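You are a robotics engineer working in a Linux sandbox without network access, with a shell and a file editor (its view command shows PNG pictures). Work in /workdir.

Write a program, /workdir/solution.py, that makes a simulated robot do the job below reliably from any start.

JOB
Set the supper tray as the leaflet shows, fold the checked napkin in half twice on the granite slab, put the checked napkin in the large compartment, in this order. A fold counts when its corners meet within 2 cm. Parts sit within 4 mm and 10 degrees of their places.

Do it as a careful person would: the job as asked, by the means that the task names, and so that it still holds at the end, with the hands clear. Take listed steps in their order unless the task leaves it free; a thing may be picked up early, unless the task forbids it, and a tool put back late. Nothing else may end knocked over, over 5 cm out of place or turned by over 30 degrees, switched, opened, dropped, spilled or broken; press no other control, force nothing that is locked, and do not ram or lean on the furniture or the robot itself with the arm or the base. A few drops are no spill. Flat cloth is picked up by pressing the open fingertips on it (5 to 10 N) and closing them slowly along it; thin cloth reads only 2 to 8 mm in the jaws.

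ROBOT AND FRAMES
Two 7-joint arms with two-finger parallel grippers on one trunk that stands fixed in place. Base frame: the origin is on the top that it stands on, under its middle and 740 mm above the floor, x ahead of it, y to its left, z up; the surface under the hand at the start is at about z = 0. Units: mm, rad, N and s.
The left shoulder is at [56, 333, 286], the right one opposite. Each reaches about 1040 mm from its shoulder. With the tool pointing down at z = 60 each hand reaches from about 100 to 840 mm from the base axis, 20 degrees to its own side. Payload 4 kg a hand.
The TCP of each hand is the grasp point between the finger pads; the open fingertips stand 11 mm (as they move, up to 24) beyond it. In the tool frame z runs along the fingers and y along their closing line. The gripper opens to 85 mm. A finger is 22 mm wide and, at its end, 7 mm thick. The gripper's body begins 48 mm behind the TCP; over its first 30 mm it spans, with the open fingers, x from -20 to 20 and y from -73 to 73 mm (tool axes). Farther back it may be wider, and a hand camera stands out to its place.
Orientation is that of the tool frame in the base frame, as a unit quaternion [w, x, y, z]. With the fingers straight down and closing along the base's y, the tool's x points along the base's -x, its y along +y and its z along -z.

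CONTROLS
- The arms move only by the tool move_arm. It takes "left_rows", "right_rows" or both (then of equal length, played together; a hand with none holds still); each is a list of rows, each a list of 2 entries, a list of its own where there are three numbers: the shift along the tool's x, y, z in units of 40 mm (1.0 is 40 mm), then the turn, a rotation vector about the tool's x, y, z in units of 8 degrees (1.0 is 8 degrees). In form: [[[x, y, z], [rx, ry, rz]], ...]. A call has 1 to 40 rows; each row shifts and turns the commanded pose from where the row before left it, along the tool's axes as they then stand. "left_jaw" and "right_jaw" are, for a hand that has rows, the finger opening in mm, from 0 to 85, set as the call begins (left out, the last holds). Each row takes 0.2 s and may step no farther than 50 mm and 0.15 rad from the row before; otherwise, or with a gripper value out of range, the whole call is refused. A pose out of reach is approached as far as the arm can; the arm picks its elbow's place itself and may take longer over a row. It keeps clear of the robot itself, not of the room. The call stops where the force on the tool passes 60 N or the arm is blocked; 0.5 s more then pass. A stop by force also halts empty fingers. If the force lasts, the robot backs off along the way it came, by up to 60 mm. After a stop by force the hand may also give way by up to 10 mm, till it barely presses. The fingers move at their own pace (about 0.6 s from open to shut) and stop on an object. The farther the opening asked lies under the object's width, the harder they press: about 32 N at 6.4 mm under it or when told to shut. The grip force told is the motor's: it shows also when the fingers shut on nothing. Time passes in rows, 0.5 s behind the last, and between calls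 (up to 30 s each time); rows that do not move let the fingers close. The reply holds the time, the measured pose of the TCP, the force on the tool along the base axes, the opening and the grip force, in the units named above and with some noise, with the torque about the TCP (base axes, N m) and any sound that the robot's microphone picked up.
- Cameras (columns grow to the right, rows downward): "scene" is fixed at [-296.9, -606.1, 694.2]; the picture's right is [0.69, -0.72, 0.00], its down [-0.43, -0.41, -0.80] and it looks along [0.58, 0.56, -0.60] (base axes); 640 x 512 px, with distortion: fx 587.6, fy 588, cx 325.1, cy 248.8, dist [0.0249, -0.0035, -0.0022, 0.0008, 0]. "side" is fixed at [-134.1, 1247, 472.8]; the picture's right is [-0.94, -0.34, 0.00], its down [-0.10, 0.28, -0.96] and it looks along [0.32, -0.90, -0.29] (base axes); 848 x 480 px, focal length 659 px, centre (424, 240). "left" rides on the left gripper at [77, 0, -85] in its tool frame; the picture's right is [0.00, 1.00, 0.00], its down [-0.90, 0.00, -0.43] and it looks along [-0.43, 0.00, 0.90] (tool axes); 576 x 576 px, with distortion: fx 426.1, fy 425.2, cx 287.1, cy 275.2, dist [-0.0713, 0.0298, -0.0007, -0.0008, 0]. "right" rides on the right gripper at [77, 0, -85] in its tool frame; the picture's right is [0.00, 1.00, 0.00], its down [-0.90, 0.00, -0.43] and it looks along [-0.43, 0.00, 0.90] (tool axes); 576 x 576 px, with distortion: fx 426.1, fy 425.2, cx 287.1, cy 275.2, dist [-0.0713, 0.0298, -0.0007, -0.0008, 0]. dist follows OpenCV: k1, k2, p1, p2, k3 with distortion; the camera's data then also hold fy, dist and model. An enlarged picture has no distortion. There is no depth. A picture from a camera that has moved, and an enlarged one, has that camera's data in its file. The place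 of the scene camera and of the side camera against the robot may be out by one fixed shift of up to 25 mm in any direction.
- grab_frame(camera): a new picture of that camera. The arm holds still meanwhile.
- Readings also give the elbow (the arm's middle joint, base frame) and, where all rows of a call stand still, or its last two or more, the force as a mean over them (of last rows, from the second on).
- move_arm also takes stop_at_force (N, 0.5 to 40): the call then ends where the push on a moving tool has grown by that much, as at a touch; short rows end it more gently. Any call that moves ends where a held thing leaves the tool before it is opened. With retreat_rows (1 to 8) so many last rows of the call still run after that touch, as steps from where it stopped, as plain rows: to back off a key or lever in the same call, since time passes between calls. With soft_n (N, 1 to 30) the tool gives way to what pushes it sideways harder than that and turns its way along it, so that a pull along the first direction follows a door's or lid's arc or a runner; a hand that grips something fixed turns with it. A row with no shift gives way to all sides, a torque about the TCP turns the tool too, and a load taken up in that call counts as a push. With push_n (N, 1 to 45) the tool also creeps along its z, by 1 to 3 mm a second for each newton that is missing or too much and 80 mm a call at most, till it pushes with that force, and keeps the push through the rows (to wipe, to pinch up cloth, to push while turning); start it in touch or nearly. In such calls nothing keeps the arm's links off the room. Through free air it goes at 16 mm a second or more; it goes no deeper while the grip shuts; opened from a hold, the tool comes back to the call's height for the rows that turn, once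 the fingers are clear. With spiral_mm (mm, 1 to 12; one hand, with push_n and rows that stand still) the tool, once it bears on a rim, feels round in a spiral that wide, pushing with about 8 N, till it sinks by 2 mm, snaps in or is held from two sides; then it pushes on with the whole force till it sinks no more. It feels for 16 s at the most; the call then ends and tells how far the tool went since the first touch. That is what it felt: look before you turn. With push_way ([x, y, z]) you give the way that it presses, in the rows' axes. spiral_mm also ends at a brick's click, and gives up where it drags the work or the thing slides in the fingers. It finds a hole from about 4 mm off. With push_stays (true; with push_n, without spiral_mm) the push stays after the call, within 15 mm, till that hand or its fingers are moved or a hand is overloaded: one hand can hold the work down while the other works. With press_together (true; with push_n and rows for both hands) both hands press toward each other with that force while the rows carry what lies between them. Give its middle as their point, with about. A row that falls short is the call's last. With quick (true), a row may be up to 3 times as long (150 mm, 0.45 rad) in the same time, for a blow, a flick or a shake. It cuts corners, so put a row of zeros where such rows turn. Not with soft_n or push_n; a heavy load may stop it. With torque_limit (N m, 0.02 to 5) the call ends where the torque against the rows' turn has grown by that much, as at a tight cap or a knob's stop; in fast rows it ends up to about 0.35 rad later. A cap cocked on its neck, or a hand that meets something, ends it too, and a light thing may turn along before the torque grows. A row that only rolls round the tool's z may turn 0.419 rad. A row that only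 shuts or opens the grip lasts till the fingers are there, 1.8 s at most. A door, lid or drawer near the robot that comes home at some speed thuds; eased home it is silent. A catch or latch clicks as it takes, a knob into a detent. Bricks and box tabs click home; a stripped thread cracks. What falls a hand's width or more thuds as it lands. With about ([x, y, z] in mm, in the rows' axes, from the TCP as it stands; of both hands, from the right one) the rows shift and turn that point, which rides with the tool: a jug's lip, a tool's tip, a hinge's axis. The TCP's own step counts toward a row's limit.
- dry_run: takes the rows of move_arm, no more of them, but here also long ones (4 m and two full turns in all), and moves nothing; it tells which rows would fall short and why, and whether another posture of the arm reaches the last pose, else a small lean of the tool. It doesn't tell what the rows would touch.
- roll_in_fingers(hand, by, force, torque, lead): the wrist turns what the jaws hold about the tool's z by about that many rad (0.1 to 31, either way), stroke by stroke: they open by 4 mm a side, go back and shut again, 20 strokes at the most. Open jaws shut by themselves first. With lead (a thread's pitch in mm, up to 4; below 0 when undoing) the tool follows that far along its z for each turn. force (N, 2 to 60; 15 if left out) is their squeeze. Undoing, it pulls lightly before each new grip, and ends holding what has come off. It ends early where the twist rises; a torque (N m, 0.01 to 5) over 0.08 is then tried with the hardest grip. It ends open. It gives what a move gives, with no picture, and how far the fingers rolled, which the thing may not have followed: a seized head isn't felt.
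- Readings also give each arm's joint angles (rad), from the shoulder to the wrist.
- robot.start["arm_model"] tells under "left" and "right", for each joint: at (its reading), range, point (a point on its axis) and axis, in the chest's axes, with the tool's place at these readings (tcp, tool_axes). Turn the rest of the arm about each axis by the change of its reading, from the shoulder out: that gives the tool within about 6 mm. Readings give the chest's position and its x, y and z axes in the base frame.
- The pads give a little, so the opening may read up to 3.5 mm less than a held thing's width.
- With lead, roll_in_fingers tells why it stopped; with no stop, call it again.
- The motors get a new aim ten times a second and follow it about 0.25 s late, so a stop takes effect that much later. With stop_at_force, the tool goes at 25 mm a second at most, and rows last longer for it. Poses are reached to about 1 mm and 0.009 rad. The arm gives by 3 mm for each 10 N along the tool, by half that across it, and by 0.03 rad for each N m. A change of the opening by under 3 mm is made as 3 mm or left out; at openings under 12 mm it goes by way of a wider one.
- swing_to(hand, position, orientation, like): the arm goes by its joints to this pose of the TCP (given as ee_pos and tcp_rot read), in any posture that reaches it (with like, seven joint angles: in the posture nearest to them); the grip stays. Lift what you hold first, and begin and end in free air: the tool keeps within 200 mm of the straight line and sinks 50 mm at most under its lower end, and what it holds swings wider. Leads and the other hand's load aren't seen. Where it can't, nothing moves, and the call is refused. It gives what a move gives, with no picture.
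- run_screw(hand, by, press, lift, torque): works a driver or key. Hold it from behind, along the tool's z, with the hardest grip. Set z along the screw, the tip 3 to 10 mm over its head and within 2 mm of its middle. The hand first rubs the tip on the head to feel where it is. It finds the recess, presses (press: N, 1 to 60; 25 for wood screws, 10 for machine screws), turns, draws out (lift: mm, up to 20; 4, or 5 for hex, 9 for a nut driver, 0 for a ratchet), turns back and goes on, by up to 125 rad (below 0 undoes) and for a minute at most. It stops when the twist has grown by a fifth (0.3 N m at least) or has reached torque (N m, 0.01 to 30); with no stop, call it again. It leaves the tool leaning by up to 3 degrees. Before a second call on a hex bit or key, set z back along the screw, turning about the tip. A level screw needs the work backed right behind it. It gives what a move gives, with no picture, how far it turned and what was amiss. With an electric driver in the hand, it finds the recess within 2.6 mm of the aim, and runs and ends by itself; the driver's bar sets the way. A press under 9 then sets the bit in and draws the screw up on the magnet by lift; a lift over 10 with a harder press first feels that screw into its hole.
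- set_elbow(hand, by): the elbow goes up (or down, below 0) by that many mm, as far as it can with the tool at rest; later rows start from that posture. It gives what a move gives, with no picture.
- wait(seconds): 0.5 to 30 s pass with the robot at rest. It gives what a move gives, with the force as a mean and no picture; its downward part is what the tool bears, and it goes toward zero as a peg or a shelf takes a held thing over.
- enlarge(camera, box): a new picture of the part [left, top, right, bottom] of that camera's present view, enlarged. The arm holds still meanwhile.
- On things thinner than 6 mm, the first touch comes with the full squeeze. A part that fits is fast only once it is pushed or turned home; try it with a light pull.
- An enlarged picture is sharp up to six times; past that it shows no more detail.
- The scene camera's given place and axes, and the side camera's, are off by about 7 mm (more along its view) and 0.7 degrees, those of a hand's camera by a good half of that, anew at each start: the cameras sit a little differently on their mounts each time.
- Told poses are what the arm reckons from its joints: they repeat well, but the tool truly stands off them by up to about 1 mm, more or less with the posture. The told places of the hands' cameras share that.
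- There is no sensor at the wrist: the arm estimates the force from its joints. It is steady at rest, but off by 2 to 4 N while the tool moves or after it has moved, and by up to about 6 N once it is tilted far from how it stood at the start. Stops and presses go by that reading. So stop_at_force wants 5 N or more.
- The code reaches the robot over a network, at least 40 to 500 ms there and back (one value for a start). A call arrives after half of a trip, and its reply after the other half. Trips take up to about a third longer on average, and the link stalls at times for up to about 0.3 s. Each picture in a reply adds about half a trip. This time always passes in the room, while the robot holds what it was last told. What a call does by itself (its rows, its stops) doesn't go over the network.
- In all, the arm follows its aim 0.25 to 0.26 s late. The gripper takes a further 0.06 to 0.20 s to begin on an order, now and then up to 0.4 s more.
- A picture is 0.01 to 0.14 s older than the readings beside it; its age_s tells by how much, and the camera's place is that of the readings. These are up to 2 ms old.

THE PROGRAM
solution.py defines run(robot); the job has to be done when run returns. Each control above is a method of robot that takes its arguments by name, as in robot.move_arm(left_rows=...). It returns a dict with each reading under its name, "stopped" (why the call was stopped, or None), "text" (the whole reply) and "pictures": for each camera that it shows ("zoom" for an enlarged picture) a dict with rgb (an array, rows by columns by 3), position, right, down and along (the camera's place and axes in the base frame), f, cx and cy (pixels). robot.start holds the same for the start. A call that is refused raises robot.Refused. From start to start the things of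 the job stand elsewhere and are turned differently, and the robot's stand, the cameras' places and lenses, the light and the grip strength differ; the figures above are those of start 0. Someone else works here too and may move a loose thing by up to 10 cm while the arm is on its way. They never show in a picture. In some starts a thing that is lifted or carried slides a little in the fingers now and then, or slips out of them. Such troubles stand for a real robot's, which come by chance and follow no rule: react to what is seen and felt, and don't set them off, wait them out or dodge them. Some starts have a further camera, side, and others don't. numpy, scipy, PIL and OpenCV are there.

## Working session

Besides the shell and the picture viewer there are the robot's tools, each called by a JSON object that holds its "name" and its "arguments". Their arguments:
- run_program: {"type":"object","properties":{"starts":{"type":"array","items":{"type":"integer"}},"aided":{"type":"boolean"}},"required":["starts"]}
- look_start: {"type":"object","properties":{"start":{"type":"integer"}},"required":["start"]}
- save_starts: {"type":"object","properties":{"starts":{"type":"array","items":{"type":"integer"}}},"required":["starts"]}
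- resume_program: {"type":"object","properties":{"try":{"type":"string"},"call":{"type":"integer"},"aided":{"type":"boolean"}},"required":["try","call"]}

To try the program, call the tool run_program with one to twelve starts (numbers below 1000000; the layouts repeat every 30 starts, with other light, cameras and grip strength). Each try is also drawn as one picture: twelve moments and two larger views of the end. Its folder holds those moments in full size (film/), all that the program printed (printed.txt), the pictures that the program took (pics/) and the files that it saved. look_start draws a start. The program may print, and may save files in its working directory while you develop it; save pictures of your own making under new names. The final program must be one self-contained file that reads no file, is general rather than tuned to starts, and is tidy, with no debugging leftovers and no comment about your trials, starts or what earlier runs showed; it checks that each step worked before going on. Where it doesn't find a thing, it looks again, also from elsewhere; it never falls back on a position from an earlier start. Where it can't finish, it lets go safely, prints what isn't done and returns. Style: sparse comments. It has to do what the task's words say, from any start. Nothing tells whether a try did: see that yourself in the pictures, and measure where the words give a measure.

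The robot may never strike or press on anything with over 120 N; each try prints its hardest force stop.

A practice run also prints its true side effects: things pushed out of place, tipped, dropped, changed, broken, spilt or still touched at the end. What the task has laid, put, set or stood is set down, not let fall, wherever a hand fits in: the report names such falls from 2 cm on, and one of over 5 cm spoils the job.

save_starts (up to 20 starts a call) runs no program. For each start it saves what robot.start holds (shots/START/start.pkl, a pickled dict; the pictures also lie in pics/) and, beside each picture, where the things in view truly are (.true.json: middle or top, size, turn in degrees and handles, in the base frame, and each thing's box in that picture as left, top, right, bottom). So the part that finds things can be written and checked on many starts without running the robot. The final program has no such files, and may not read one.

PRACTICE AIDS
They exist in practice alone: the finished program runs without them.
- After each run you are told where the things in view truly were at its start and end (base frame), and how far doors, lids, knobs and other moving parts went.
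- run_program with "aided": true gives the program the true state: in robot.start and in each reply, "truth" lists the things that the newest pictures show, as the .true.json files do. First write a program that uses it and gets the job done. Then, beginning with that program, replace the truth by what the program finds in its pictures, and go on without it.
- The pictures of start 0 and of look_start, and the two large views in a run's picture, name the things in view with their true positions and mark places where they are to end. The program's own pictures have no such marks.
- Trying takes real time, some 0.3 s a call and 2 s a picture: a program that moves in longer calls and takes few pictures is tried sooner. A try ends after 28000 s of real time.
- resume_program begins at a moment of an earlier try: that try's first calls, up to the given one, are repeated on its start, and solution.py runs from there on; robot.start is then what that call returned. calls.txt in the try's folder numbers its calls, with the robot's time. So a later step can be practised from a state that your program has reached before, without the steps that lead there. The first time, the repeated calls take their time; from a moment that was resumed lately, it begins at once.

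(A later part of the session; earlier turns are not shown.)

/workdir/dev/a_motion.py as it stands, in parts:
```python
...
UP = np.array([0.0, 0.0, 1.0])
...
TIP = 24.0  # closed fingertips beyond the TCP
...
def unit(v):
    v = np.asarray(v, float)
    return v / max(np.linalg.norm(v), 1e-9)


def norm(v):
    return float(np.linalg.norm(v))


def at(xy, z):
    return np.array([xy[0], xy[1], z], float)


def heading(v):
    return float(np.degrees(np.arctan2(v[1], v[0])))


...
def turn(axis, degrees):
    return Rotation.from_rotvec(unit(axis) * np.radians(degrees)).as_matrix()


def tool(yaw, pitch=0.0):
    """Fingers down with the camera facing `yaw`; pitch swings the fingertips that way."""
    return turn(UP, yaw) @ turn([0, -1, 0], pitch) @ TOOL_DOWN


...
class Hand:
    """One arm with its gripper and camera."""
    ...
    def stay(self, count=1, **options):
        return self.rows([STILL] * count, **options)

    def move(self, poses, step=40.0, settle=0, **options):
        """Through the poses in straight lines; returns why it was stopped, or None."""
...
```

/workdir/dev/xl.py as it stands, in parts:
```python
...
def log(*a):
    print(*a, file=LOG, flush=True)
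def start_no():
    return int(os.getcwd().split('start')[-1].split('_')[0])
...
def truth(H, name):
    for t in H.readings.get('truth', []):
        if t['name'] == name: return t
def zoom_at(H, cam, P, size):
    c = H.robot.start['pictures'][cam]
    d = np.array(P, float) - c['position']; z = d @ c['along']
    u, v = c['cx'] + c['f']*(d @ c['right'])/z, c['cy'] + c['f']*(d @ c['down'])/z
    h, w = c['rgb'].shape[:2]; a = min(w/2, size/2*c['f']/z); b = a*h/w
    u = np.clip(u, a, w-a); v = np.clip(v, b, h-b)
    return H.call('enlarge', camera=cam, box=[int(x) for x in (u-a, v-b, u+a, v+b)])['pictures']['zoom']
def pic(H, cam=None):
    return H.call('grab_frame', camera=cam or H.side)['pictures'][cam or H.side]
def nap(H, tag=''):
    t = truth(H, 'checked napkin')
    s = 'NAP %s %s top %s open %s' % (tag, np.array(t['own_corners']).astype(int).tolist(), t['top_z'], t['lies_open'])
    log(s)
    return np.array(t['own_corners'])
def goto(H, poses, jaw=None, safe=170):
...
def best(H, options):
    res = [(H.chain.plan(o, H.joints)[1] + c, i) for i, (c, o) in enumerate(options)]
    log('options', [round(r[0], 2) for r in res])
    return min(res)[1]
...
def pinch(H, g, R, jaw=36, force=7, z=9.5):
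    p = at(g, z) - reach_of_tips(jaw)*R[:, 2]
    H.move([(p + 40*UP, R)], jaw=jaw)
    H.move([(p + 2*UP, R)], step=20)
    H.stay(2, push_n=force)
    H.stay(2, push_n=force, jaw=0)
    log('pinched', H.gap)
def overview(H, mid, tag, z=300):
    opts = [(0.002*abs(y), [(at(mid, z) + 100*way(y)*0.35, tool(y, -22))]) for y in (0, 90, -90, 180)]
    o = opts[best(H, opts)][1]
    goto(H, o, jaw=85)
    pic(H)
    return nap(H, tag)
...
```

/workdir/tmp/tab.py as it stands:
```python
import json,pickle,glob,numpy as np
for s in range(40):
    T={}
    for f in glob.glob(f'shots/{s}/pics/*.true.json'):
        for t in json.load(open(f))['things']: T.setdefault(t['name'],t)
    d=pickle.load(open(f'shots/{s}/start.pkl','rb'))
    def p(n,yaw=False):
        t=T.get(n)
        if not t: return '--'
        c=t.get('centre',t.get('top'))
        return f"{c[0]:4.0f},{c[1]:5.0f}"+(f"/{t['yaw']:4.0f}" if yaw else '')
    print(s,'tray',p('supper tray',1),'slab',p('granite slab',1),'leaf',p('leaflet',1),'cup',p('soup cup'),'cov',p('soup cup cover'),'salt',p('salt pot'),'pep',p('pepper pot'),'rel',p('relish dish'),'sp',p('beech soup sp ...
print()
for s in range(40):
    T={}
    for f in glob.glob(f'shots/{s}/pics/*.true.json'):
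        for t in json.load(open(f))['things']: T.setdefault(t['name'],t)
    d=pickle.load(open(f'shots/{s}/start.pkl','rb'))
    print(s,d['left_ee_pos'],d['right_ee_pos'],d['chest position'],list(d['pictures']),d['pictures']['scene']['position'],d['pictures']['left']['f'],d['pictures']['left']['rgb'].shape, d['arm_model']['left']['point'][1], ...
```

View /workdir/tmp/m1.png

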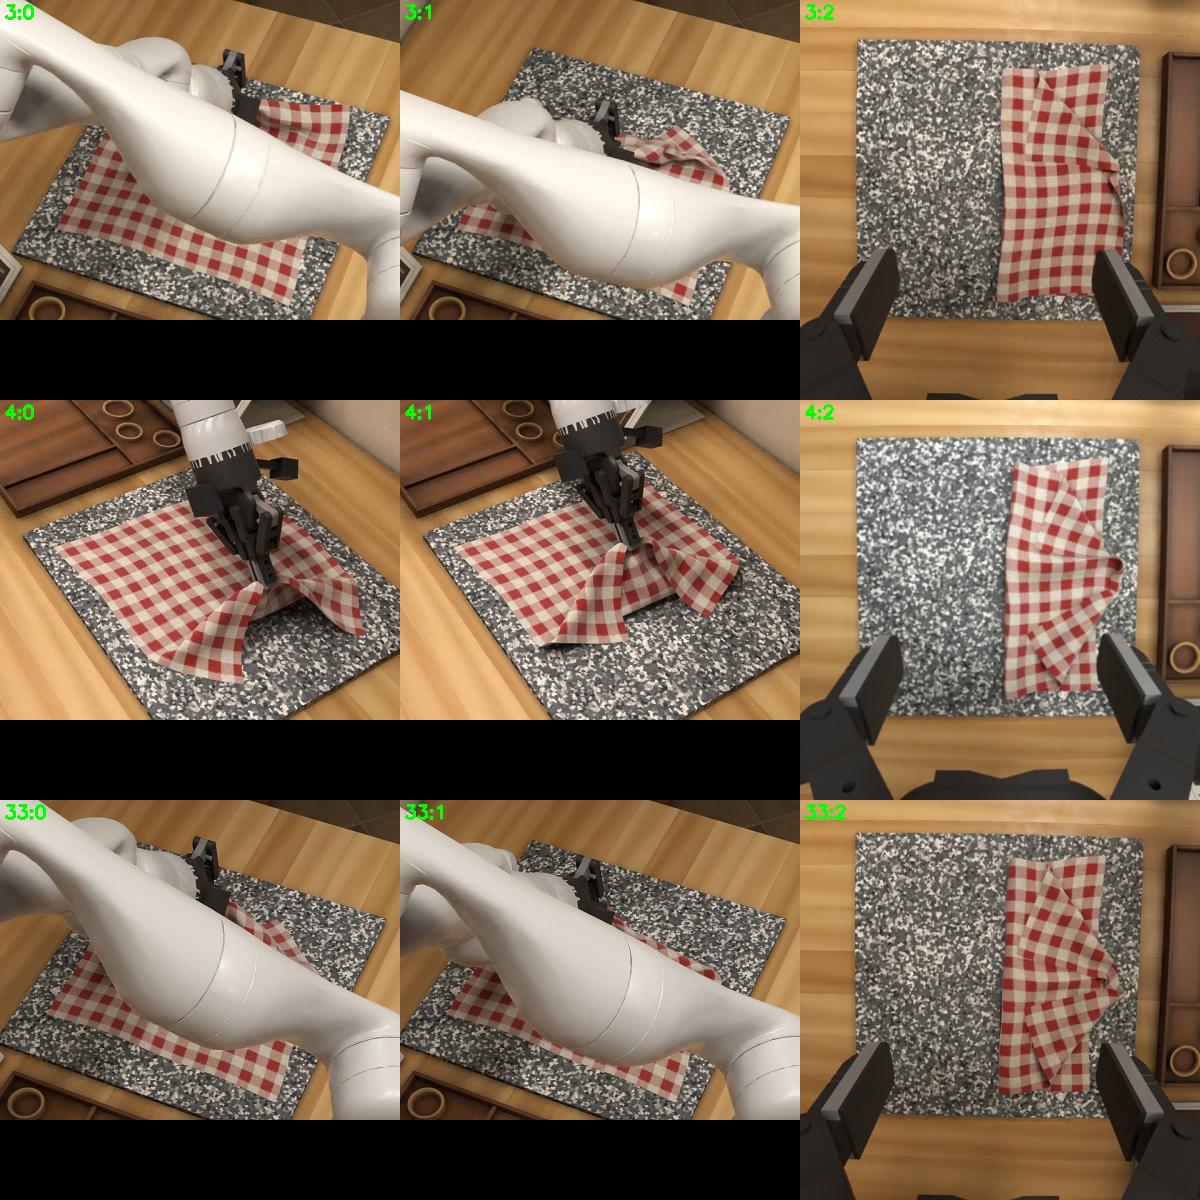

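```bash
cd /workdir && grep NAP runs/008_start3/log.txt; grep -h NAP runs/007_start35/log.txt runs/007_start34/log.txt; cat runs/008_start3/printed.txt | tail -30 | cut -c1-400; python3 tmp/tab.py | head -40 | cut -c1-220
```

```text
NAP  [[209, -422, 9], [202, -746, 9], [525, -759, 9], [532, -436, 9]] top 11.0 open 1.0
NAP mid [[209, -429, 9], [203, -753, 9], [524, -765, 9], [530, -441, 9]] top 10.0 open 1.0
NAP mid [[209, -429, 9], [203, -753, 9], [524, -765, 9], [530, -441, 9]] top 10.0 open 1.0
NAP one [[209, -429, 9], [203, -753, 9], [524, -765, 9], [530, -441, 9]] top 10.0 open 1.0
NAP  [[209, -422, 9], [202, -746, 9], [525, -759, 9], [532, -436, 9]] top 11.0 open 1.0
NAP mid [[206, -444, 9], [242, -765, 14], [505, -774, 24], [529, -454, 9]] top 48.0 open 0.93
NAP mid [[207, -441, 9], [253, -675, 26], [449, -713, 13], [530, -454, 9]] top 55.0 open 0.71
NAP one [[220, -392, 9], [267, -515, 9], [449, -552, 19], [538, -453, 9]] top 58.0 open 0.46
NAP  [[209, -422, 9], [202, -746, 9], [525, -759, 9], [532, -436, 9]] top 11.0 open 1.0
NAP mid [[207, -457, 9], [289, -748, 9], [441, -747, 9], [530, -471, 9]] top 79.0 open 0.78
NAP mid [[207, -457, 9], [319, -674, 9], [440, -671, 20], [530, -471, 9]] top 84.0 open 0.6
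NAP one [[209, -450, 9], [313, -544, 12], [442, -533, 12], [531, -471, 9]] top 39.0 open 0.44
0 tray  357,  130/ -91 slab  371, -240/ -91 leaf  646,  176/ -91 cup  277,  378 cov  344,  318 salt  447,  454 pep  530,  531 rel  460,  334 sp  193,  418/ -59
1 tray  357, -435/ -91 slab  371, -806/ -91 leaf  646, -390/ -91 cup  119, -215 cov  304, -238 salt  503,  -54 pep  505, -152 rel  434, -202 sp  233, -122/-121
2 tray  357,  201/ -91 slab  371, -169/ -91 leaf  646,  247/ -91 cup  270,  428 cov  388,  401 salt  488,  572 pep  584,  579 rel  500,  486 sp  170,  454/ -52
3 tray  357, -223/ -91 slab  371, -593/ -91 leaf  646, -178/ -91 cup   98,  -72 cov  260,  -11 salt  429,  120 pep  475,  150 rel  401,  -43 sp  228,   78/ -80
4 tray  357, -223/ -91 slab  371, -593/ -91 leaf  646, -178/ -91 cup  143,    6 cov  373,  -22 salt  442,  121 pep  480,   65 rel  505,  169 sp  283,  100/ -77
5 tray  357, -223/ -91 slab  371, -593/ -91 leaf  646, -178/ -91 cup  110,  -59 cov  252,   16 salt  445,  111 pep  484,   57 rel  511,  169 sp  249,   84/-122
6 tray  357, -435/ -91 slab  371, -806/ -91 leaf  646, -390/ -91 cup  106, -219 cov  248, -190 salt  501,  -48 pep  455, -117 rel  396, -270 sp  216, -116/ -87
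7 tray  392,  236/ -91 slab  406, -134/ -91 leaf  682,  282/ -91 cup  195,  393 cov  359,  448 salt  471,  526 pep  545,  609 rel  511,  457 sp  264,  553/ -97
8 tray  357,  201/ -91 slab  371, -169/ -91 leaf  646,  247/ -91 cup  174,  412 cov  348,  394 salt  452,  499 pep  536,  554 rel  460,  404 sp  333,  525/ -67
9 tray  357, -435/ -91 slab  371, -806/ -91 leaf  650, -391/ -91 cup  107, -208 cov  346, -248 salt  568, -109 pep  482, -127 rel  422, -176 sp  200, -110/  21
10 tray  357,  201/ -91 slab  371, -169/ -91 leaf  646,  247/ -91 cup  258,  459 cov  184,  398 salt  528,  585 pep  509,  483 rel  392,  382 sp  277,  522/ -83
11 tray  357,  130/ -91 slab  371, -240/ -91 leaf  646,  176/ -91 cup  253,  339 cov  339,  319 salt  505,  434 pep  489,  507 rel  418,  375 sp  153,  444/-118
12 tray  357, -223/ -91 slab  371, -593/ -91 leaf  646, -178/ -91 cup  121,  -45 cov  259,   -2 salt  594,  133 pep  515,  101 rel  453,  -16 sp  292,   63/-116
13 tray  392,  166/ -91 slab  406, -205/ -91 leaf  682,  233/ -91 cup  270,  349 cov  416,  380 salt  472,  497 pep  510,  434 rel  536,  542 sp  328,  483/ -88
14 tray  357, -435/ -91 slab  371, -806/ -91 leaf  646, -390/ -91 cup   97, -179 cov  307, -244 salt  528,  -63 pep  450, -117 rel  458, -218 sp  292, -150/-113
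15 tray  357,  130/ -91 slab  371, -240/ -91 leaf  646,  176/ -91 cup  212,  354 cov  351,  317 salt  479,  436 pep  508,  508 rel  418,  386 sp  293,  458/ -82
16 tray  357, -435/ -91 slab  371, -806/ -91 leaf  646, -390/ -91 cup   97, -202 cov  323, -232 salt  460,  -61 pep  474, -133 rel  448, -217 sp  227,  -91/-148
17 tray  357,  201/ -91 slab  371, -169/ -91 leaf  646,  247/ -91 cup  207,  451 cov  358,  411 salt  522,  486 pep  457,  512 rel  511,  577 sp  325,  449/ -61
18 tray  357,  130/ -91 slab  371, -240/ -91 leaf  646,  176/ -91 cup  207,  328 cov  355,  345 salt  494,  542 pep  522,  461 rel  453,  375 sp  167,  442/ -54
19 tray  357,  130/ -91 slab  371, -240/ -91 leaf  646,  176/ -92 cup  265,  306 cov  392,  340 salt  441,  474 pep  472,  413 rel  568,  502 sp  224,  389/ -76
20 tray  392,  166/ -91 slab  406, -205/ -91 leaf  682,  211/ -91 cup  174,  371 cov  350,  382 salt  532,  478 pep  555,  573 rel  481,  415 sp  251,  483/ -98
21 tray  357,  130/ -91 slab  371, -240/ -91 leaf  646,  176/ -91 cup  158,  250 cov  325,  347 salt  472,  477 pep  553,  477 rel  489,  398 sp  310,  445/-118
22 tray  357, -223/ -91 slab  371, -593/ -91 leaf  646, -178/ -91 cup  120,  -70 cov  257,   24 salt  445,  122 pep  578,  142 rel  476,    1 sp  237,  124/-114
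23 tray  357, -152/ -91 slab  371, -523/ -91 leaf  646, -107/ -91 cup  100,   68 cov  263,   34 salt  514,  137 pep  450,  173 rel  419,   83 sp  273,  144/ -67
24 tray  357,  201/ -91 slab  371, -169/ -91 leaf  646,  247/ -91 cup  180,  379 cov  355,  390 salt  571,  563 pep  463,  510 rel  445,  420 sp  277,  502/ -91
25 tray  392,  166/ -91 slab  406, -205/ -91 leaf  682,  211/ -91 cup  203,  337 cov  368,  368 salt  494,  485 pep  557,  548 rel  516,  406 sp  300,  466/ -80
26 tray  357, -223/ -91 slab  371, -593/ -91 leaf  646, -178/ -91 cup  155,  -86 cov  416,   -2 salt  424,  116 pep  484,   66 rel  564,  147 sp  161,  123/  74
27 tray  357, -223/ -91 slab  371, -593/ -91 leaf  646, -178/ -91 cup  150,  -48 cov  281,    2 salt  512,   68 pep  445,  127 rel  443,   -9 sp  268,   99/ -68
28 tray  357, -435/ -91 slab  371, -806/ -91 leaf  646, -390/ -91 cup  113, -175 cov  316, -242 salt  465,  -84 pep  591,  -55 rel  516, -141 sp  335, -143/ -98
29 tray  357, -223/ -91 slab  371, -593/ -91 leaf  646, -178/ -91 cup  127,  -50 cov  329,  -22 salt  476,  150 pep  515,   68 rel  463,    7 sp  155,  129/  31
30 tray  357,  130/ -91 slab  371, -240/ -91 leaf  646,  176/ -91 cup  277,  378 cov  344,  318 salt  447,  454 pep  530,  531 rel  460,  334 sp  193,  418/ -59
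31 tray  357, -435/ -91 slab  371, -806/ -91 leaf  646, -390/ -91 cup  119, -215 cov  304, -238 salt  503,  -54 pep  505, -152 rel  434, -202 sp  233, -122/-121
32 tray  357,  201/ -91 slab  371, -169/ -91 leaf  646,  247/ -91 cup  270,  428 cov  388,  401 salt  488,  572 pep  584,  579 rel  500,  486 sp  170,  454/ -52
33 tray  357, -223/ -91 slab  371, -593/ -91 leaf  646, -178/ -91 cup   98,  -72 cov  260,  -11 salt  429,  120 pep  475,  150 rel  401,  -43 sp  228,   78/ -80
34 tray  357, -223/ -91 slab  371, -593/ -91 leaf  646, -178/ -91 cup  143,    6 cov  373,  -22 salt  442,  121 pep  480,   65 rel  505,  169 sp  283,  100/ -77
35 tray  357, -223/ -91 slab  371, -593/ -91 leaf  646, -178/ -91 cup  110,  -59 cov  252,   16 salt  445,  111 pep  484,   57 rel  511,  169 sp  249,   84/-122
36 tray  357, -435/ -91 slab  371, -806/ -91 leaf  646, -390/ -91 cup  106, -219 cov  248, -190 salt  501,  -48 pep  455, -117 rel  396, -270 sp  216, -116/ -87
37 tray  392,  236/ -91 slab  406, -134/ -91 leaf  682,  282/ -91 cup  195,  393 cov  359,  448 salt  471,  526 pep  545,  609 rel  511,  457 sp  264,  553/ -97
38 tray  357,  201/ -91 slab  371, -169/ -91 leaf  646,  247/ -91 cup  174,  412 cov  348,  394 salt  452,  499 pep  536,  554 rel  460,  404 sp  333,  525/ -67
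39 tray  357, -435/ -91 slab  371, -806/ -91 leaf  650, -391/ -91 cup  107, -208 cov  346, -248 salt  568, -109 pep  482, -127 rel  422, -176 sp  200, -110/  21
```

```bash
cd /workdir && cat >> dev/xl.py <<'EOF'
def roll_poses(K1, u, v, L, G, phi0, phi1, h, tilt, flip, z0=9.5, zend=10, over=0):
    """fold line: first parallel at phi1, then pivots about the side edge's middle"""
    n = lambda f: np.sin(np.radians(f))*u + np.cos(np.radians(f))*v
    g = at(K1, z0) + G[0]*u + G[1]*v
    dist = lambda f: 2*((L/2 - G[1])*np.cos(np.radians(f)) - G[0]*np.sin(np.radians(f)))
    def pose(d, f, hh, t, hd):
        c = n(hd); R = turn(np.cross(UP, c), t) @ tool(heading(c) + flip)
        return (g + d*n(f) + hh*UP - TIP*R[:, 2], R)
    D = dist(phi1); out = [pose(0, phi0, 0, 0, phi0)]
    hh = min(h, 45)
    out.append(pose(hh*0.3, phi0, hh*0.6, tilt*0.6, phi0))
    out.append(pose(hh*0.9, (phi0+phi1)/2, hh, tilt, phi1))
    out.append(pose(D*0.6, phi1, h, tilt, 2*phi1 - phi0))
    out.append(pose(D - h*h/D, phi1, h, tilt, 2*phi1 - phi0))
    for s in np.linspace(0, 1, 7)[1:]:
        f = phi1*(1-s); hs = h if s < 0.8 else (h*0.75 if s < 0.9 else zend)
        out.append(pose(dist(f) - hs*hs/dist(f) + over*s, f, hs, tilt, 2*f - phi0))
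    return out
def local(C, K1, u, v):
    return [[int(round((c-K1) @ u)), int(round((c-K1) @ v)), int(c[2])] for c in C]
EOF
cat > dev/x6.py <<'EOF'
def run(robot):
    H = Hand(robot, dict(robot.start), 'right'); s = start_no()
    C = nap(H); NL, NR, FR, FL = C; mid = C.mean(0)
    K1, K2 = FR, FL; u = unit(K2-K1); v = unit(NR-FR); L = 323
    a, phi0, phi1, h, tilt = [(0, 45, 45, 30, 35), (0, 45, 45, 60, 35), (0, 45, 30, 30, 35), (0, 45, 30, 60, 35), (0, 45, 35, 100, 35),
        (55, 0, 28, 35, 40), (55, 0, 28, 60, 40), (95, 0, 20, 40, 45), (95, 0, 20, 60, 45), (75, 0, 15, 45, 45)][(s//30) % 10]
    log('variant', a, phi0, phi1, h, tilt)
    n0 = np.sin(np.radians(phi0))*u + np.cos(np.radians(phi0))*v
    centre = K1 + a*u + 13*n0
    G = np.array([(centre + 18*n0 - K1) @ u, (centre + 18*n0 - K1) @ v])
    opts = [(0, roll_poses(K1 - 18*n0, u, v, L, G, phi0, phi1, h, tilt, f)) for f in (90, -90)]
    W = opts[best(H, opts)][1]
    goto(H, W, jaw=36, safe=130)
    pinch(H, centre, W[0][1], 36, 7, 9.5)
    def note(tag):
        t = truth(H, 'checked napkin'); c = np.array(t['own_corners'])
        log('LOC', tag, local(c[[2, 3, 1, 0]], K1, u, v), t['top_z'], t['lies_open'])
    pic(H); note('grip')
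    H.move(W[1:5], step=25); zoom_at(H, 'scene', mid + 40*UP, 520); note('a')
    H.move(W[5:8], step=25); zoom_at(H, 'scene', mid + 40*UP, 520); note('b')
    H.move(W[8:], step=25); note('c')
    H.stay(1, jaw=22)
    p, R = H.pose
    H.move([(p - 25*R[:, 2], R), (p - 25*R[:, 2] + 70*UP, R)], step=25)
    C = overview(H, mid, 'one'); note('end')
    log('ERR', int(norm(C[2]-C[1])), int(norm(C[3]-C[0])))
EOF
cat dev/a_motion.py dev/xl.py dev/x6.py > solution.py && python3 -c "import solution" && rm -f log.txt
```

```text
(no output)
```

{"name": "run_program", "arguments": {"starts": [304,334,364,394,424,454,484,514,544,574], "aided": true}}

```text
start 304: the program ran to its end; ended at 30 s after 18 calls; force stops 0; side effects: none; picture: runs/009_start304/film.png
truly, at the start (base frame, mm): soup cup middle [143.0, 6.0, 34.0], turned -72.0 degrees; soup cup cover middle [373.0, -22.0, 17.0], turned -105.0 degrees; salt pot middle [442.0, 121.0, 27.0], turned -176.0 degrees; pepper pot middle [480.0, 65.0, 27.0], turned 71.0 degrees; relish dish middle [505.0, 169.0, 16.0], turned 58.0 degrees; beech soup spoon middle [283.0, 100.0, 7.0], turned -77.0 degrees; checked napkin middle [371.0, -594.0, 8.0], its own corners [[209.0, -422.0, 9.0], [202.0, -746.0, 9.0], [525.0, -759.0, 9.0], [532.0, -436.0, 9.0]], 100% lying open; granite slab top [371.0, -593.0, 8.0], turned -91.0 degrees; large compartment top [301.0, -192.0, 6.0], turned -91.0 degrees; supper tray middle [357.0, -223.0, 9.0], turned -91.0 degrees; leaflet middle [646.0, -178.0, 133.0], turned -91.0 degrees; empanada middle [422.0, 271.0, 23.0], turned -88.0 degrees; empanada middle [340.0, 272.0, 23.0], turned -97.0 degrees; walnut board middle [340.0, 272.0, 6.0], turned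 -91.0 degrees; empanada middle [258.0, 273.0, 23.0], turned -86.0 degrees
truly, at the end (base frame, mm): soup cup middle [143.0, 6.0, 34.0], turned -72.0 degrees; soup cup cover middle [373.0, -22.0, 17.0], turned -105.0 degrees; salt pot middle [442.0, 121.0, 27.0], turned -176.0 degrees; pepper pot middle [480.0, 65.0, 27.0], turned 71.0 degrees; relish dish middle [505.0, 169.0, 16.0], turned 58.0 degrees; beech soup spoon middle [283.0, 100.0, 7.0], turned -77.0 degrees; checked napkin middle [377.0, -601.0, 11.0], its own corners [[222.0, -436.0, 9.0], [217.0, -760.0, 9.0], [387.0, -639.0, 19.0], [545.0, -451.0, 9.0]], 90% lying open; granite slab top [371.0, -593.0, 8.0], turned -91.0 degrees; large compartment top [301.0, -192.0, 6.0], turned -91.0 degrees; supper tray middle [357.0, -223.0, 9.0], turned -91.0 degrees; leaflet middle [646.0, -178.0, 133.0], turned -91.0 degrees; empanada middle [422.0, 271.0, 23.0], turned -88.0 degrees; empanada middle [340.0, 272.0, 23.0], turned -97.0 degrees; walnut board middle [340.0, 272.0, 6.0], turned -91.0 degrees; empanada middle [258.0, 273.0, 23.0], turned -86.0 degrees

start 334: the program ran to its end; ended at 35 s after 17 calls; force stops 0; side effects: none; picture: runs/009_start334/film.png
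truly, at the start (base frame, mm): soup cup middle [143.0, 6.0, 34.0], turned -72.0 degrees; soup cup cover middle [373.0, -22.0, 17.0], turned -105.0 degrees; salt pot middle [442.0, 121.0, 27.0], turned -176.0 degrees; pepper pot middle [480.0, 65.0, 27.0], turned 71.0 degrees; relish dish middle [505.0, 169.0, 16.0], turned 58.0 degrees; beech soup spoon middle [283.0, 100.0, 7.0], turned -77.0 degrees; checked napkin middle [371.0, -594.0, 8.0], its own corners [[209.0, -422.0, 9.0], [202.0, -746.0, 9.0], [525.0, -759.0, 9.0], [532.0, -436.0, 9.0]], 100% lying open; granite slab top [371.0, -593.0, 8.0], turned -91.0 degrees; large compartment top [301.0, -192.0, 6.0], turned -91.0 degrees; leaflet middle [646.0, -178.0, 133.0], turned -91.0 degrees; supper tray middle [357.0, -223.0, 9.0], turned -91.0 degrees; empanada middle [422.0, 271.0, 23.0], turned -88.0 degrees; empanada middle [340.0, 272.0, 23.0], turned -97.0 degrees; walnut board middle [340.0, 272.0, 6.0], turned -91.0 degrees
truly, at the end (base frame, mm): soup cup middle [143.0, 6.0, 34.0], turned -72.0 degrees; soup cup cover middle [373.0, -22.0, 17.0], turned -105.0 degrees; salt pot middle [442.0, 121.0, 27.0], turned -176.0 degrees; pepper pot middle [480.0, 65.0, 27.0], turned 71.0 degrees; relish dish middle [505.0, 169.0, 16.0], turned 58.0 degrees; beech soup spoon middle [283.0, 100.0, 7.0], turned -77.0 degrees; checked napkin middle [387.0, -611.0, 8.0], its own corners [[225.0, -439.0, 9.0], [218.0, -762.0, 9.0], [539.0, -774.0, 9.0], [548.0, -454.0, 9.0]], 100% lying open; granite slab top [371.0, -593.0, 8.0], turned -91.0 degrees; large compartment top [301.0, -192.0, 6.0], turned -91.0 degrees; leaflet middle [646.0, -178.0, 133.0], turned -91.0 degrees; supper tray middle [357.0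, -223.0, 9.0], turned -91.0 degrees; empanada middle [422.0, 271.0, 23.0], turned -88.0 degrees; empanada middle [340.0, 272.0, 23.0], turned -97.0 degrees; walnut board middle [340.0, 272.0, 6.0], turned -91.0 degrees

start 364: the program ran to its end; ended at 27 s after 17 calls; force stops 0; side effects: none; picture: runs/009_start364/film.png
truly, at the start (base frame, mm): soup cup middle [143.0, 6.0, 34.0], turned -72.0 degrees; soup cup cover middle [373.0, -22.0, 17.0], turned -105.0 degrees; salt pot middle [442.0, 121.0, 27.0], turned -176.0 degrees; pepper pot middle [480.0, 65.0, 27.0], turned 71.0 degrees; relish dish middle [505.0, 169.0, 16.0], turned 58.0 degrees; beech soup spoon middle [283.0, 100.0, 7.0], turned -77.0 degrees; checked napkin middle [371.0, -594.0, 8.0], its own corners [[209.0, -422.0, 9.0], [202.0, -746.0, 9.0], [525.0, -759.0, 9.0], [532.0, -436.0, 9.0]], 100% lying open; granite slab top [371.0, -593.0, 8.0], turned -91.0 degrees; large compartment top [301.0, -192.0, 6.0], turned -91.0 degrees; supper tray middle [357.0, -223.0, 9.0], turned -91.0 degrees; leaflet middle [646.0, -178.0, 133.0], turned -91.0 degrees
truly, at the end (base frame, mm): soup cup middle [143.0, 6.0, 34.0], turned -72.0 degrees; soup cup cover middle [373.0, -22.0, 17.0], turned -105.0 degrees; salt pot middle [442.0, 121.0, 27.0], turned -176.0 degrees; pepper pot middle [480.0, 65.0, 27.0], turned 71.0 degrees; relish dish middle [505.0, 169.0, 16.0], turned 58.0 degrees; beech soup spoon middle [283.0, 100.0, 7.0], turned -77.0 degrees; checked napkin middle [311.0, -607.0, 12.0], its own corners [[221.0, -440.0, 9.0], [216.0, -763.0, 9.0], [218.0, -740.0, 14.0], [336.0, -448.0, 10.0]], 54% lying open; granite slab top [371.0, -593.0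, 8.0], turned -91.0 degrees; large compartment top [301.0, -192.0, 6.0], turned -91.0 degrees; supper tray middle [357.0, -223.0, 9.0], turned -91.0 degrees; leaflet middle [646.0, -178.0, 133.0], turned -91.0 degrees

start 394: the program ran to its end; ended at 32 s after 17 calls; force stops 0; side effects: none; picture: runs/009_start394/film.png
truly, at the start (base frame, mm): soup cup middle [143.0, 6.0, 34.0], turned -72.0 degrees; soup cup cover middle [373.0, -22.0, 17.0], turned -105.0 degrees; salt pot middle [442.0, 121.0, 27.0], turned -176.0 degrees; pepper pot middle [480.0, 65.0, 27.0], turned 71.0 degrees; relish dish middle [505.0, 169.0, 16.0], turned 58.0 degrees; beech soup spoon middle [283.0, 100.0, 7.0], turned -77.0 degrees; checked napkin middle [371.0, -594.0, 8.0], its own corners [[209.0, -422.0, 9.0], [202.0, -746.0, 9.0], [525.0, -759.0, 9.0], [532.0, -436.0, 9.0]], 100% lying open; granite slab top [371.0, -593.0, 8.0], turned -91.0 degrees; large compartment top [301.0, -192.0, 6.0], turned -91.0 degrees; supper tray middle [357.0, -223.0, 9.0], turned -91.0 degrees; leaflet middle [646.0, -178.0, 133.0], turned -91.0 degrees; empanada middle [422.0, 271.0, 23.0], turned -88.0 degrees; empanada middle [340.0, 272.0, 23.0], turned -97.0 degrees; walnut board middle [340.0, 272.0, 6.0], turned -91.0 degrees; empanada middle [258.0, 273.0, 23.0], turned -86.0 degrees
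truly, at the end (base frame, mm): soup cup middle [143.0, 6.0, 34.0], turned -72.0 degrees; soup cup cover middle [373.0, -22.0, 17.0], turned -105.0 degrees; salt pot middle [442.0, 121.0, 27.0], turned -176.0 degrees; pepper pot middle [480.0, 65.0, 27.0], turned 71.0 degrees; relish dish middle [505.0, 169.0, 16.0], turned 58.0 degrees; beech soup spoon middle [283.0, 100.0, 7.0], turned -77.0 degrees; checked napkin middle [384.0, -608.0, 9.0], its own corners [[222.0, -436.0, 9.0], [216.0, -760.0, 9.0], [509.0, -755.0, 11.0], [545.0, -450.0, 9.0]], 100% lying open; granite slab top [371.0, -593.0, 8.0], turned -91.0 degrees; large compartment top [301.0, -192.0, 6.0], turned -91.0 degrees; supper tray middle [357.0, -223.0, 9.0], turned -91.0 degrees; leaflet middle [646.0, -178.0, 133.0], turned -91.0 degrees; empanada middle [422.0, 271.0, 23.0], turned -88.0 degrees; empanada middle [340.0, 272.0, 23.0], turned -97.0 degrees; walnut board middle [340.0, 272.0, 6.0], turned -91.0 degrees; empanada middle [258.0, 273.0, 23.0], turned -86.0 degrees

start 424: the program ran to its end; ended at 29 s after 18 calls; force stops 0; side effects: none; picture: runs/009_start424/film.png
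truly, at the start (base frame, mm): soup cup middle [143.0, 6.0, 34.0], turned -72.0 degrees; soup cup cover middle [373.0, -22.0, 17.0], turned -105.0 degrees; salt pot middle [442.0, 121.0, 27.0], turned -176.0 degrees; pepper pot middle [480.0, 65.0, 27.0], turned 71.0 degrees; relish dish middle [505.0, 169.0, 16.0], turned 58.0 degrees; beech soup spoon middle [283.0, 100.0, 7.0], turned -77.0 degrees; checked napkin middle [371.0, -594.0, 8.0], its own corners [[209.0, -422.0, 9.0], [202.0, -746.0, 9.0], [525.0, -759.0, 9.0], [532.0, -436.0, 9.0]], 100% lying open; granite slab top [371.0, -593.0, 8.0], turned -91.0 degrees; large compartment top [301.0, -192.0, 6.0], turned -91.0 degrees; leaflet middle [646.0, -178.0, 133.0], turned -91.0 degrees; supper tray middle [357.0, -223.0, 9.0], turned -91.0 degrees; empanada middle [422.0, 271.0, 23.0], turned -88.0 degrees
truly, at the end (base frame, mm): soup cup middle [143.0, 6.0, 34.0], turned -72.0 degrees; soup cup cover middle [373.0, -22.0, 17.0], turned -105.0 degrees; salt pot middle [442.0, 121.0, 27.0], turned -176.0 degrees; pepper pot middle [480.0, 65.0, 27.0], turned 71.0 degrees; relish dish middle [505.0, 169.0, 16.0], turned 58.0 degrees; beech soup spoon middle [283.0, 100.0, 7.0], turned -77.0 degrees; checked napkin middle [386.0, -609.0, 8.0], its own corners [[224.0, -438.0, 9.0], [219.0, -762.0, 9.0], [522.0, -756.0, 9.0], [547.0, -452.0, 9.0]], 100% lying open; granite slab top [371.0, -593.0, 8.0], turned -91.0 degrees; large compartment top [301.0, -192.0, 6.0], turned -91.0 degrees; leaflet middle [646.0, -178.0, 133.0], turned -91.0 degrees; supper tray middle [357.0, -223.0, 9.0], turned -91.0 degrees; empanada middle [422.0, 271.0, 23.0], turned -88.0 degrees

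start 454: the program ran to its end; ended at 36 s after 18 calls; force stops 0; side effects: none; picture: runs/009_start454/film.png
truly, at the start (base frame, mm): soup cup middle [143.0, 6.0, 34.0], turned -72.0 degrees; soup cup cover middle [373.0, -22.0, 17.0], turned -105.0 degrees; salt pot middle [442.0, 121.0, 27.0], turned -176.0 degrees; pepper pot middle [480.0, 65.0, 27.0], turned 71.0 degrees; relish dish middle [505.0, 169.0, 16.0], turned 58.0 degrees; beech soup spoon middle [283.0, 100.0, 7.0], turned -77.0 degrees; checked napkin middle [371.0, -594.0, 8.0], its own corners [[209.0, -422.0, 9.0], [202.0, -746.0, 9.0], [525.0, -759.0, 9.0], [532.0, -436.0, 9.0]], 100% lying open; granite slab top [371.0, -593.0, 8.0], turned -91.0 degrees; large compartment top [301.0, -192.0, 6.0], turned -91.0 degrees; leaflet middle [646.0, -178.0, 133.0], turned -91.0 degrees; supper tray middle [357.0, -223.0, 9.0], turned -91.0 degrees
truly, at the end (base frame, mm): soup cup middle [143.0, 6.0, 34.0], turned -72.0 degrees; soup cup cover middle [373.0, -22.0, 17.0], turned -105.0 degrees; salt pot middle [442.0, 121.0, 27.0], turned -176.0 degrees; pepper pot middle [480.0, 65.0, 27.0], turned 71.0 degrees; relish dish middle [505.0, 169.0, 16.0], turned 58.0 degrees; beech soup spoon middle [283.0, 100.0, 7.0], turned -77.0 degrees; checked napkin middle [371.0, -595.0, 12.0], its own corners [[221.0, -438.0, 9.0], [226.0, -762.0, 9.0], [334.0, -615.0, 16.0], [544.0, -451.0, 9.0]], 80% lying open; granite slab top [371.0, -593.0, 8.0], turned -91.0 degrees; large compartment top [301.0, -192.0, 6.0], turned -91.0 degrees; leaflet middle [646.0, -178.0, 133.0], turned -91.0 degrees; supper tray middle [357.0, -223.0, 9.0], turned -91.0 degrees

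start 484: the program ran to its end; ended at 39 s after 18 calls; force stops 0; side effects: none; picture: runs/009_start484/film.png
truly, at the start (base frame, mm): soup cup middle [143.0, 6.0, 34.0], turned -72.0 degrees; soup cup cover middle [373.0, -22.0, 17.0], turned -105.0 degrees; salt pot middle [442.0, 121.0, 27.0], turned -176.0 degrees; pepper pot middle [480.0, 65.0, 27.0], turned 71.0 degrees; relish dish middle [505.0, 169.0, 16.0], turned 58.0 degrees; beech soup spoon middle [283.0, 100.0, 7.0], turned -77.0 degrees; checked napkin middle [371.0, -594.0, 8.0], its own corners [[209.0, -422.0, 9.0], [202.0, -746.0, 9.0], [525.0, -759.0, 9.0], [532.0, -436.0, 9.0]], 100% lying open; granite slab top [371.0, -593.0, 8.0], turned -91.0 degrees; large compartment top [301.0, -192.0, 6.0], turned -91.0 degrees; leaflet middle [646.0, -178.0, 133.0], turned -91.0 degrees; supper tray middle [357.0, -223.0, 9.0], turned -91.0 degrees
truly, at the end (base frame, mm): soup cup middle [143.0, 6.0, 34.0], turned -72.0 degrees; soup cup cover middle [373.0, -22.0, 17.0], turned -105.0 degrees; salt pot middle [442.0, 121.0, 27.0], turned -176.0 degrees; pepper pot middle [480.0, 65.0, 27.0], turned 71.0 degrees; relish dish middle [505.0, 169.0, 16.0], turned 58.0 degrees; beech soup spoon middle [283.0, 100.0, 7.0], turned -77.0 degrees; checked napkin middle [371.0, -594.0, 12.0], its own corners [[222.0, -438.0, 9.0], [228.0, -762.0, 9.0], [325.0, -620.0, 9.0], [545.0, -450.0, 10.0]], 80% lying open; granite slab top [371.0, -593.0, 8.0], turned -91.0 degrees; large compartment top [301.0, -192.0, 6.0], turned -91.0 degrees; leaflet middle [646.0, -178.0, 133.0], turned -91.0 degrees; supper tray middle [357.0, -223.0, 9.0], turned -91.0 degrees

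start 514: the program ran to its end; ended at 34 s after 18 calls; force stops 0; side effects: none; picture: runs/009_start514/film.png
truly, at the start (base frame, mm): soup cup middle [143.0, 6.0, 34.0], turned -72.0 degrees; soup cup cover middle [373.0, -22.0, 17.0], turned -105.0 degrees; salt pot middle [442.0, 121.0, 27.0], turned -176.0 degrees; pepper pot middle [480.0, 65.0, 27.0], turned 71.0 degrees; relish dish middle [505.0, 169.0, 16.0], turned 58.0 degrees; beech soup spoon middle [283.0, 100.0, 7.0], turned -77.0 degrees; checked napkin middle [371.0, -594.0, 8.0], its own corners [[209.0, -422.0, 9.0], [202.0, -746.0, 9.0], [525.0, -759.0, 9.0], [532.0, -436.0, 9.0]], 100% lying open; granite slab top [371.0, -593.0, 8.0], turned -91.0 degrees; large compartment top [301.0, -192.0, 6.0], turned -91.0 degrees; supper tray middle [357.0, -223.0, 9.0], turned -91.0 degrees; leaflet middle [646.0, -178.0, 133.0], turned -91.0 degrees; empanada middle [422.0, 271.0, 23.0], turned -88.0 degrees; empanada middle [340.0, 272.0, 23.0], turned -97.0 degrees; walnut board middle [340.0, 272.0, 6.0], turned -91.0 degrees; empanada middle [258.0, 273.0, 23.0], turned -86.0 degrees
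truly, at the end (base frame, mm): soup cup middle [143.0, 6.0, 34.0], turned -72.0 degrees; soup cup cover middle [373.0, -22.0, 17.0], turned -105.0 degrees; salt pot middle [442.0, 121.0, 27.0], turned -176.0 degrees; pepper pot middle [480.0, 65.0, 27.0], turned 71.0 degrees; relish dish middle [505.0, 169.0, 16.0], turned 58.0 degrees; beech soup spoon middle [283.0, 100.0, 7.0], turned -77.0 degrees; checked napkin middle [378.0, -597.0, 11.0], its own corners [[223.0, -436.0, 9.0], [230.0, -760.0, 9.0], [353.0, -669.0, 9.0], [546.0, -455.0, 9.0]], 84% lying open; granite slab top [371.0, -593.0, 8.0], turned -91.0 degrees; large compartment top [301.0, -192.0, 6.0], turned -91.0 degrees; supper tray middle [357.0, -223.0, 9.0], turned -91.0 degrees; leaflet middle [646.0, -178.0, 133.0], turned -91.0 degrees; empanada middle [422.0, 271.0, 23.0], turned -88.0 degrees; empanada middle [340.0, 272.0, 23.0], turned -97.0 degrees; walnut board middle [340.0, 272.0, 6.0], turned -91.0 degrees; empanada middle [258.0, 273.0, 23.0], turned -86.0 degrees

start 544: the program ran to its end; ended at 36 s after 18 calls; force stops 0; side effects: none; picture: runs/009_start544/film.png
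truly, at the start (base frame, mm): soup cup middle [143.0, 6.0, 34.0], turned -72.0 degrees; soup cup cover middle [373.0, -22.0, 17.0], turned -105.0 degrees; salt pot middle [442.0, 121.0, 27.0], turned -176.0 degrees; pepper pot middle [480.0, 65.0, 27.0], turned 71.0 degrees; relish dish middle [505.0, 169.0, 16.0], turned 58.0 degrees; beech soup spoon middle [283.0, 100.0, 7.0], turned -77.0 degrees; checked napkin middle [371.0, -594.0, 8.0], its own corners [[209.0, -422.0, 9.0], [202.0, -746.0, 9.0], [525.0, -759.0, 9.0], [532.0, -436.0, 9.0]], 100% lying open; granite slab top [371.0, -593.0, 8.0], turned -91.0 degrees; large compartment top [301.0, -192.0, 6.0], turned -91.0 degrees; leaflet middle [646.0, -178.0, 133.0], turned -91.0 degrees; supper tray middle [357.0, -223.0, 9.0], turned -91.0 degrees
truly, at the end (base frame, mm): soup cup middle [143.0, 6.0, 34.0], turned -72.0 degrees; soup cup cover middle [373.0, -22.0, 17.0], turned -105.0 degrees; salt pot middle [442.0, 121.0, 27.0], turned -176.0 degrees; pepper pot middle [480.0, 65.0, 27.0], turned 71.0 degrees; relish dish middle [505.0, 169.0, 16.0], turned 58.0 degrees; beech soup spoon middle [283.0, 100.0, 7.0], turned -77.0 degrees; checked napkin middle [374.0, -595.0, 11.0], its own corners [[222.0, -431.0, 9.0], [223.0, -755.0, 9.0], [349.0, -655.0, 15.0], [544.0, -461.0, 9.0]], 85% lying open; granite slab top [371.0, -593.0, 8.0], turned -91.0 degrees; large compartment top [301.0, -192.0, 6.0], turned -91.0 degrees; leaflet middle [646.0, -178.0, 133.0], turned -91.0 degrees; supper tray middle [357.0, -223.0, 9.0], turned -91.0 degrees

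start 574: the program ran to its end; ended at 37 s after 18 calls; force stops 0; side effects: none; picture: runs/009_start574/film.png
truly, at the start (base frame, mm): soup cup middle [143.0, 6.0, 34.0], turned -72.0 degrees; soup cup cover middle [373.0, -22.0, 17.0], turned -105.0 degrees; salt pot middle [442.0, 121.0, 27.0], turned -176.0 degrees; pepper pot middle [480.0, 65.0, 27.0], turned 71.0 degrees; relish dish middle [505.0, 169.0, 16.0], turned 58.0 degrees; beech soup spoon middle [283.0, 100.0, 7.0], turned -77.0 degrees; checked napkin middle [371.0, -594.0, 8.0], its own corners [[209.0, -422.0, 9.0], [202.0, -746.0, 9.0], [525.0, -759.0, 9.0], [532.0, -436.0, 9.0]], 100% lying open; granite slab top [371.0, -593.0, 8.0], turned -91.0 degrees; large compartment top [301.0, -192.0, 6.0], turned -91.0 degrees; supper tray middle [357.0, -223.0, 9.0], turned -91.0 degrees; leaflet middle [646.0, -178.0, 133.0], turned -91.0 degrees; empanada middle [422.0, 271.0, 23.0], turned -88.0 degrees; empanada middle [340.0, 272.0, 23.0], turned -97.0 degrees; walnut board middle [340.0, 272.0, 6.0], turned -91.0 degrees; empanada middle [258.0, 273.0, 23.0], turned -86.0 degrees
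truly, at the end (base frame, mm): soup cup middle [143.0, 6.0, 34.0], turned -72.0 degrees; soup cup cover middle [373.0, -22.0, 17.0], turned -105.0 degrees; salt pot middle [442.0, 121.0, 27.0], turned -176.0 degrees; pepper pot middle [480.0, 65.0, 27.0], turned 71.0 degrees; relish dish middle [505.0, 169.0, 16.0], turned 58.0 degrees; beech soup spoon middle [283.0, 100.0, 7.0], turned -77.0 degrees; checked napkin middle [314.0, -603.0, 11.0], its own corners [[221.0, -436.0, 9.0], [224.0, -760.0, 9.0], [214.0, -739.0, 9.0], [414.0, -513.0, 22.0]], 53% lying open; granite slab top [371.0, -593.0, 8.0], turned -91.0 degrees; large compartment top [301.0, -192.0, 6.0], turned -91.0 degrees; supper tray middle [357.0, -223.0, 9.0], turned -91.0 degrees; leaflet middle [646.0, -178.0, 133.0], turned -91.0 degrees; empanada middle [422.0, 271.0, 23.0], turned -88.0 degrees; empanada middle [340.0, 272.0, 23.0], turned -97.0 degrees; walnut board middle [340.0, 272.0, 6.0], turned -91.0 degrees; empanada middle [258.0, 273.0, 23.0], turned -86.0 degrees
```

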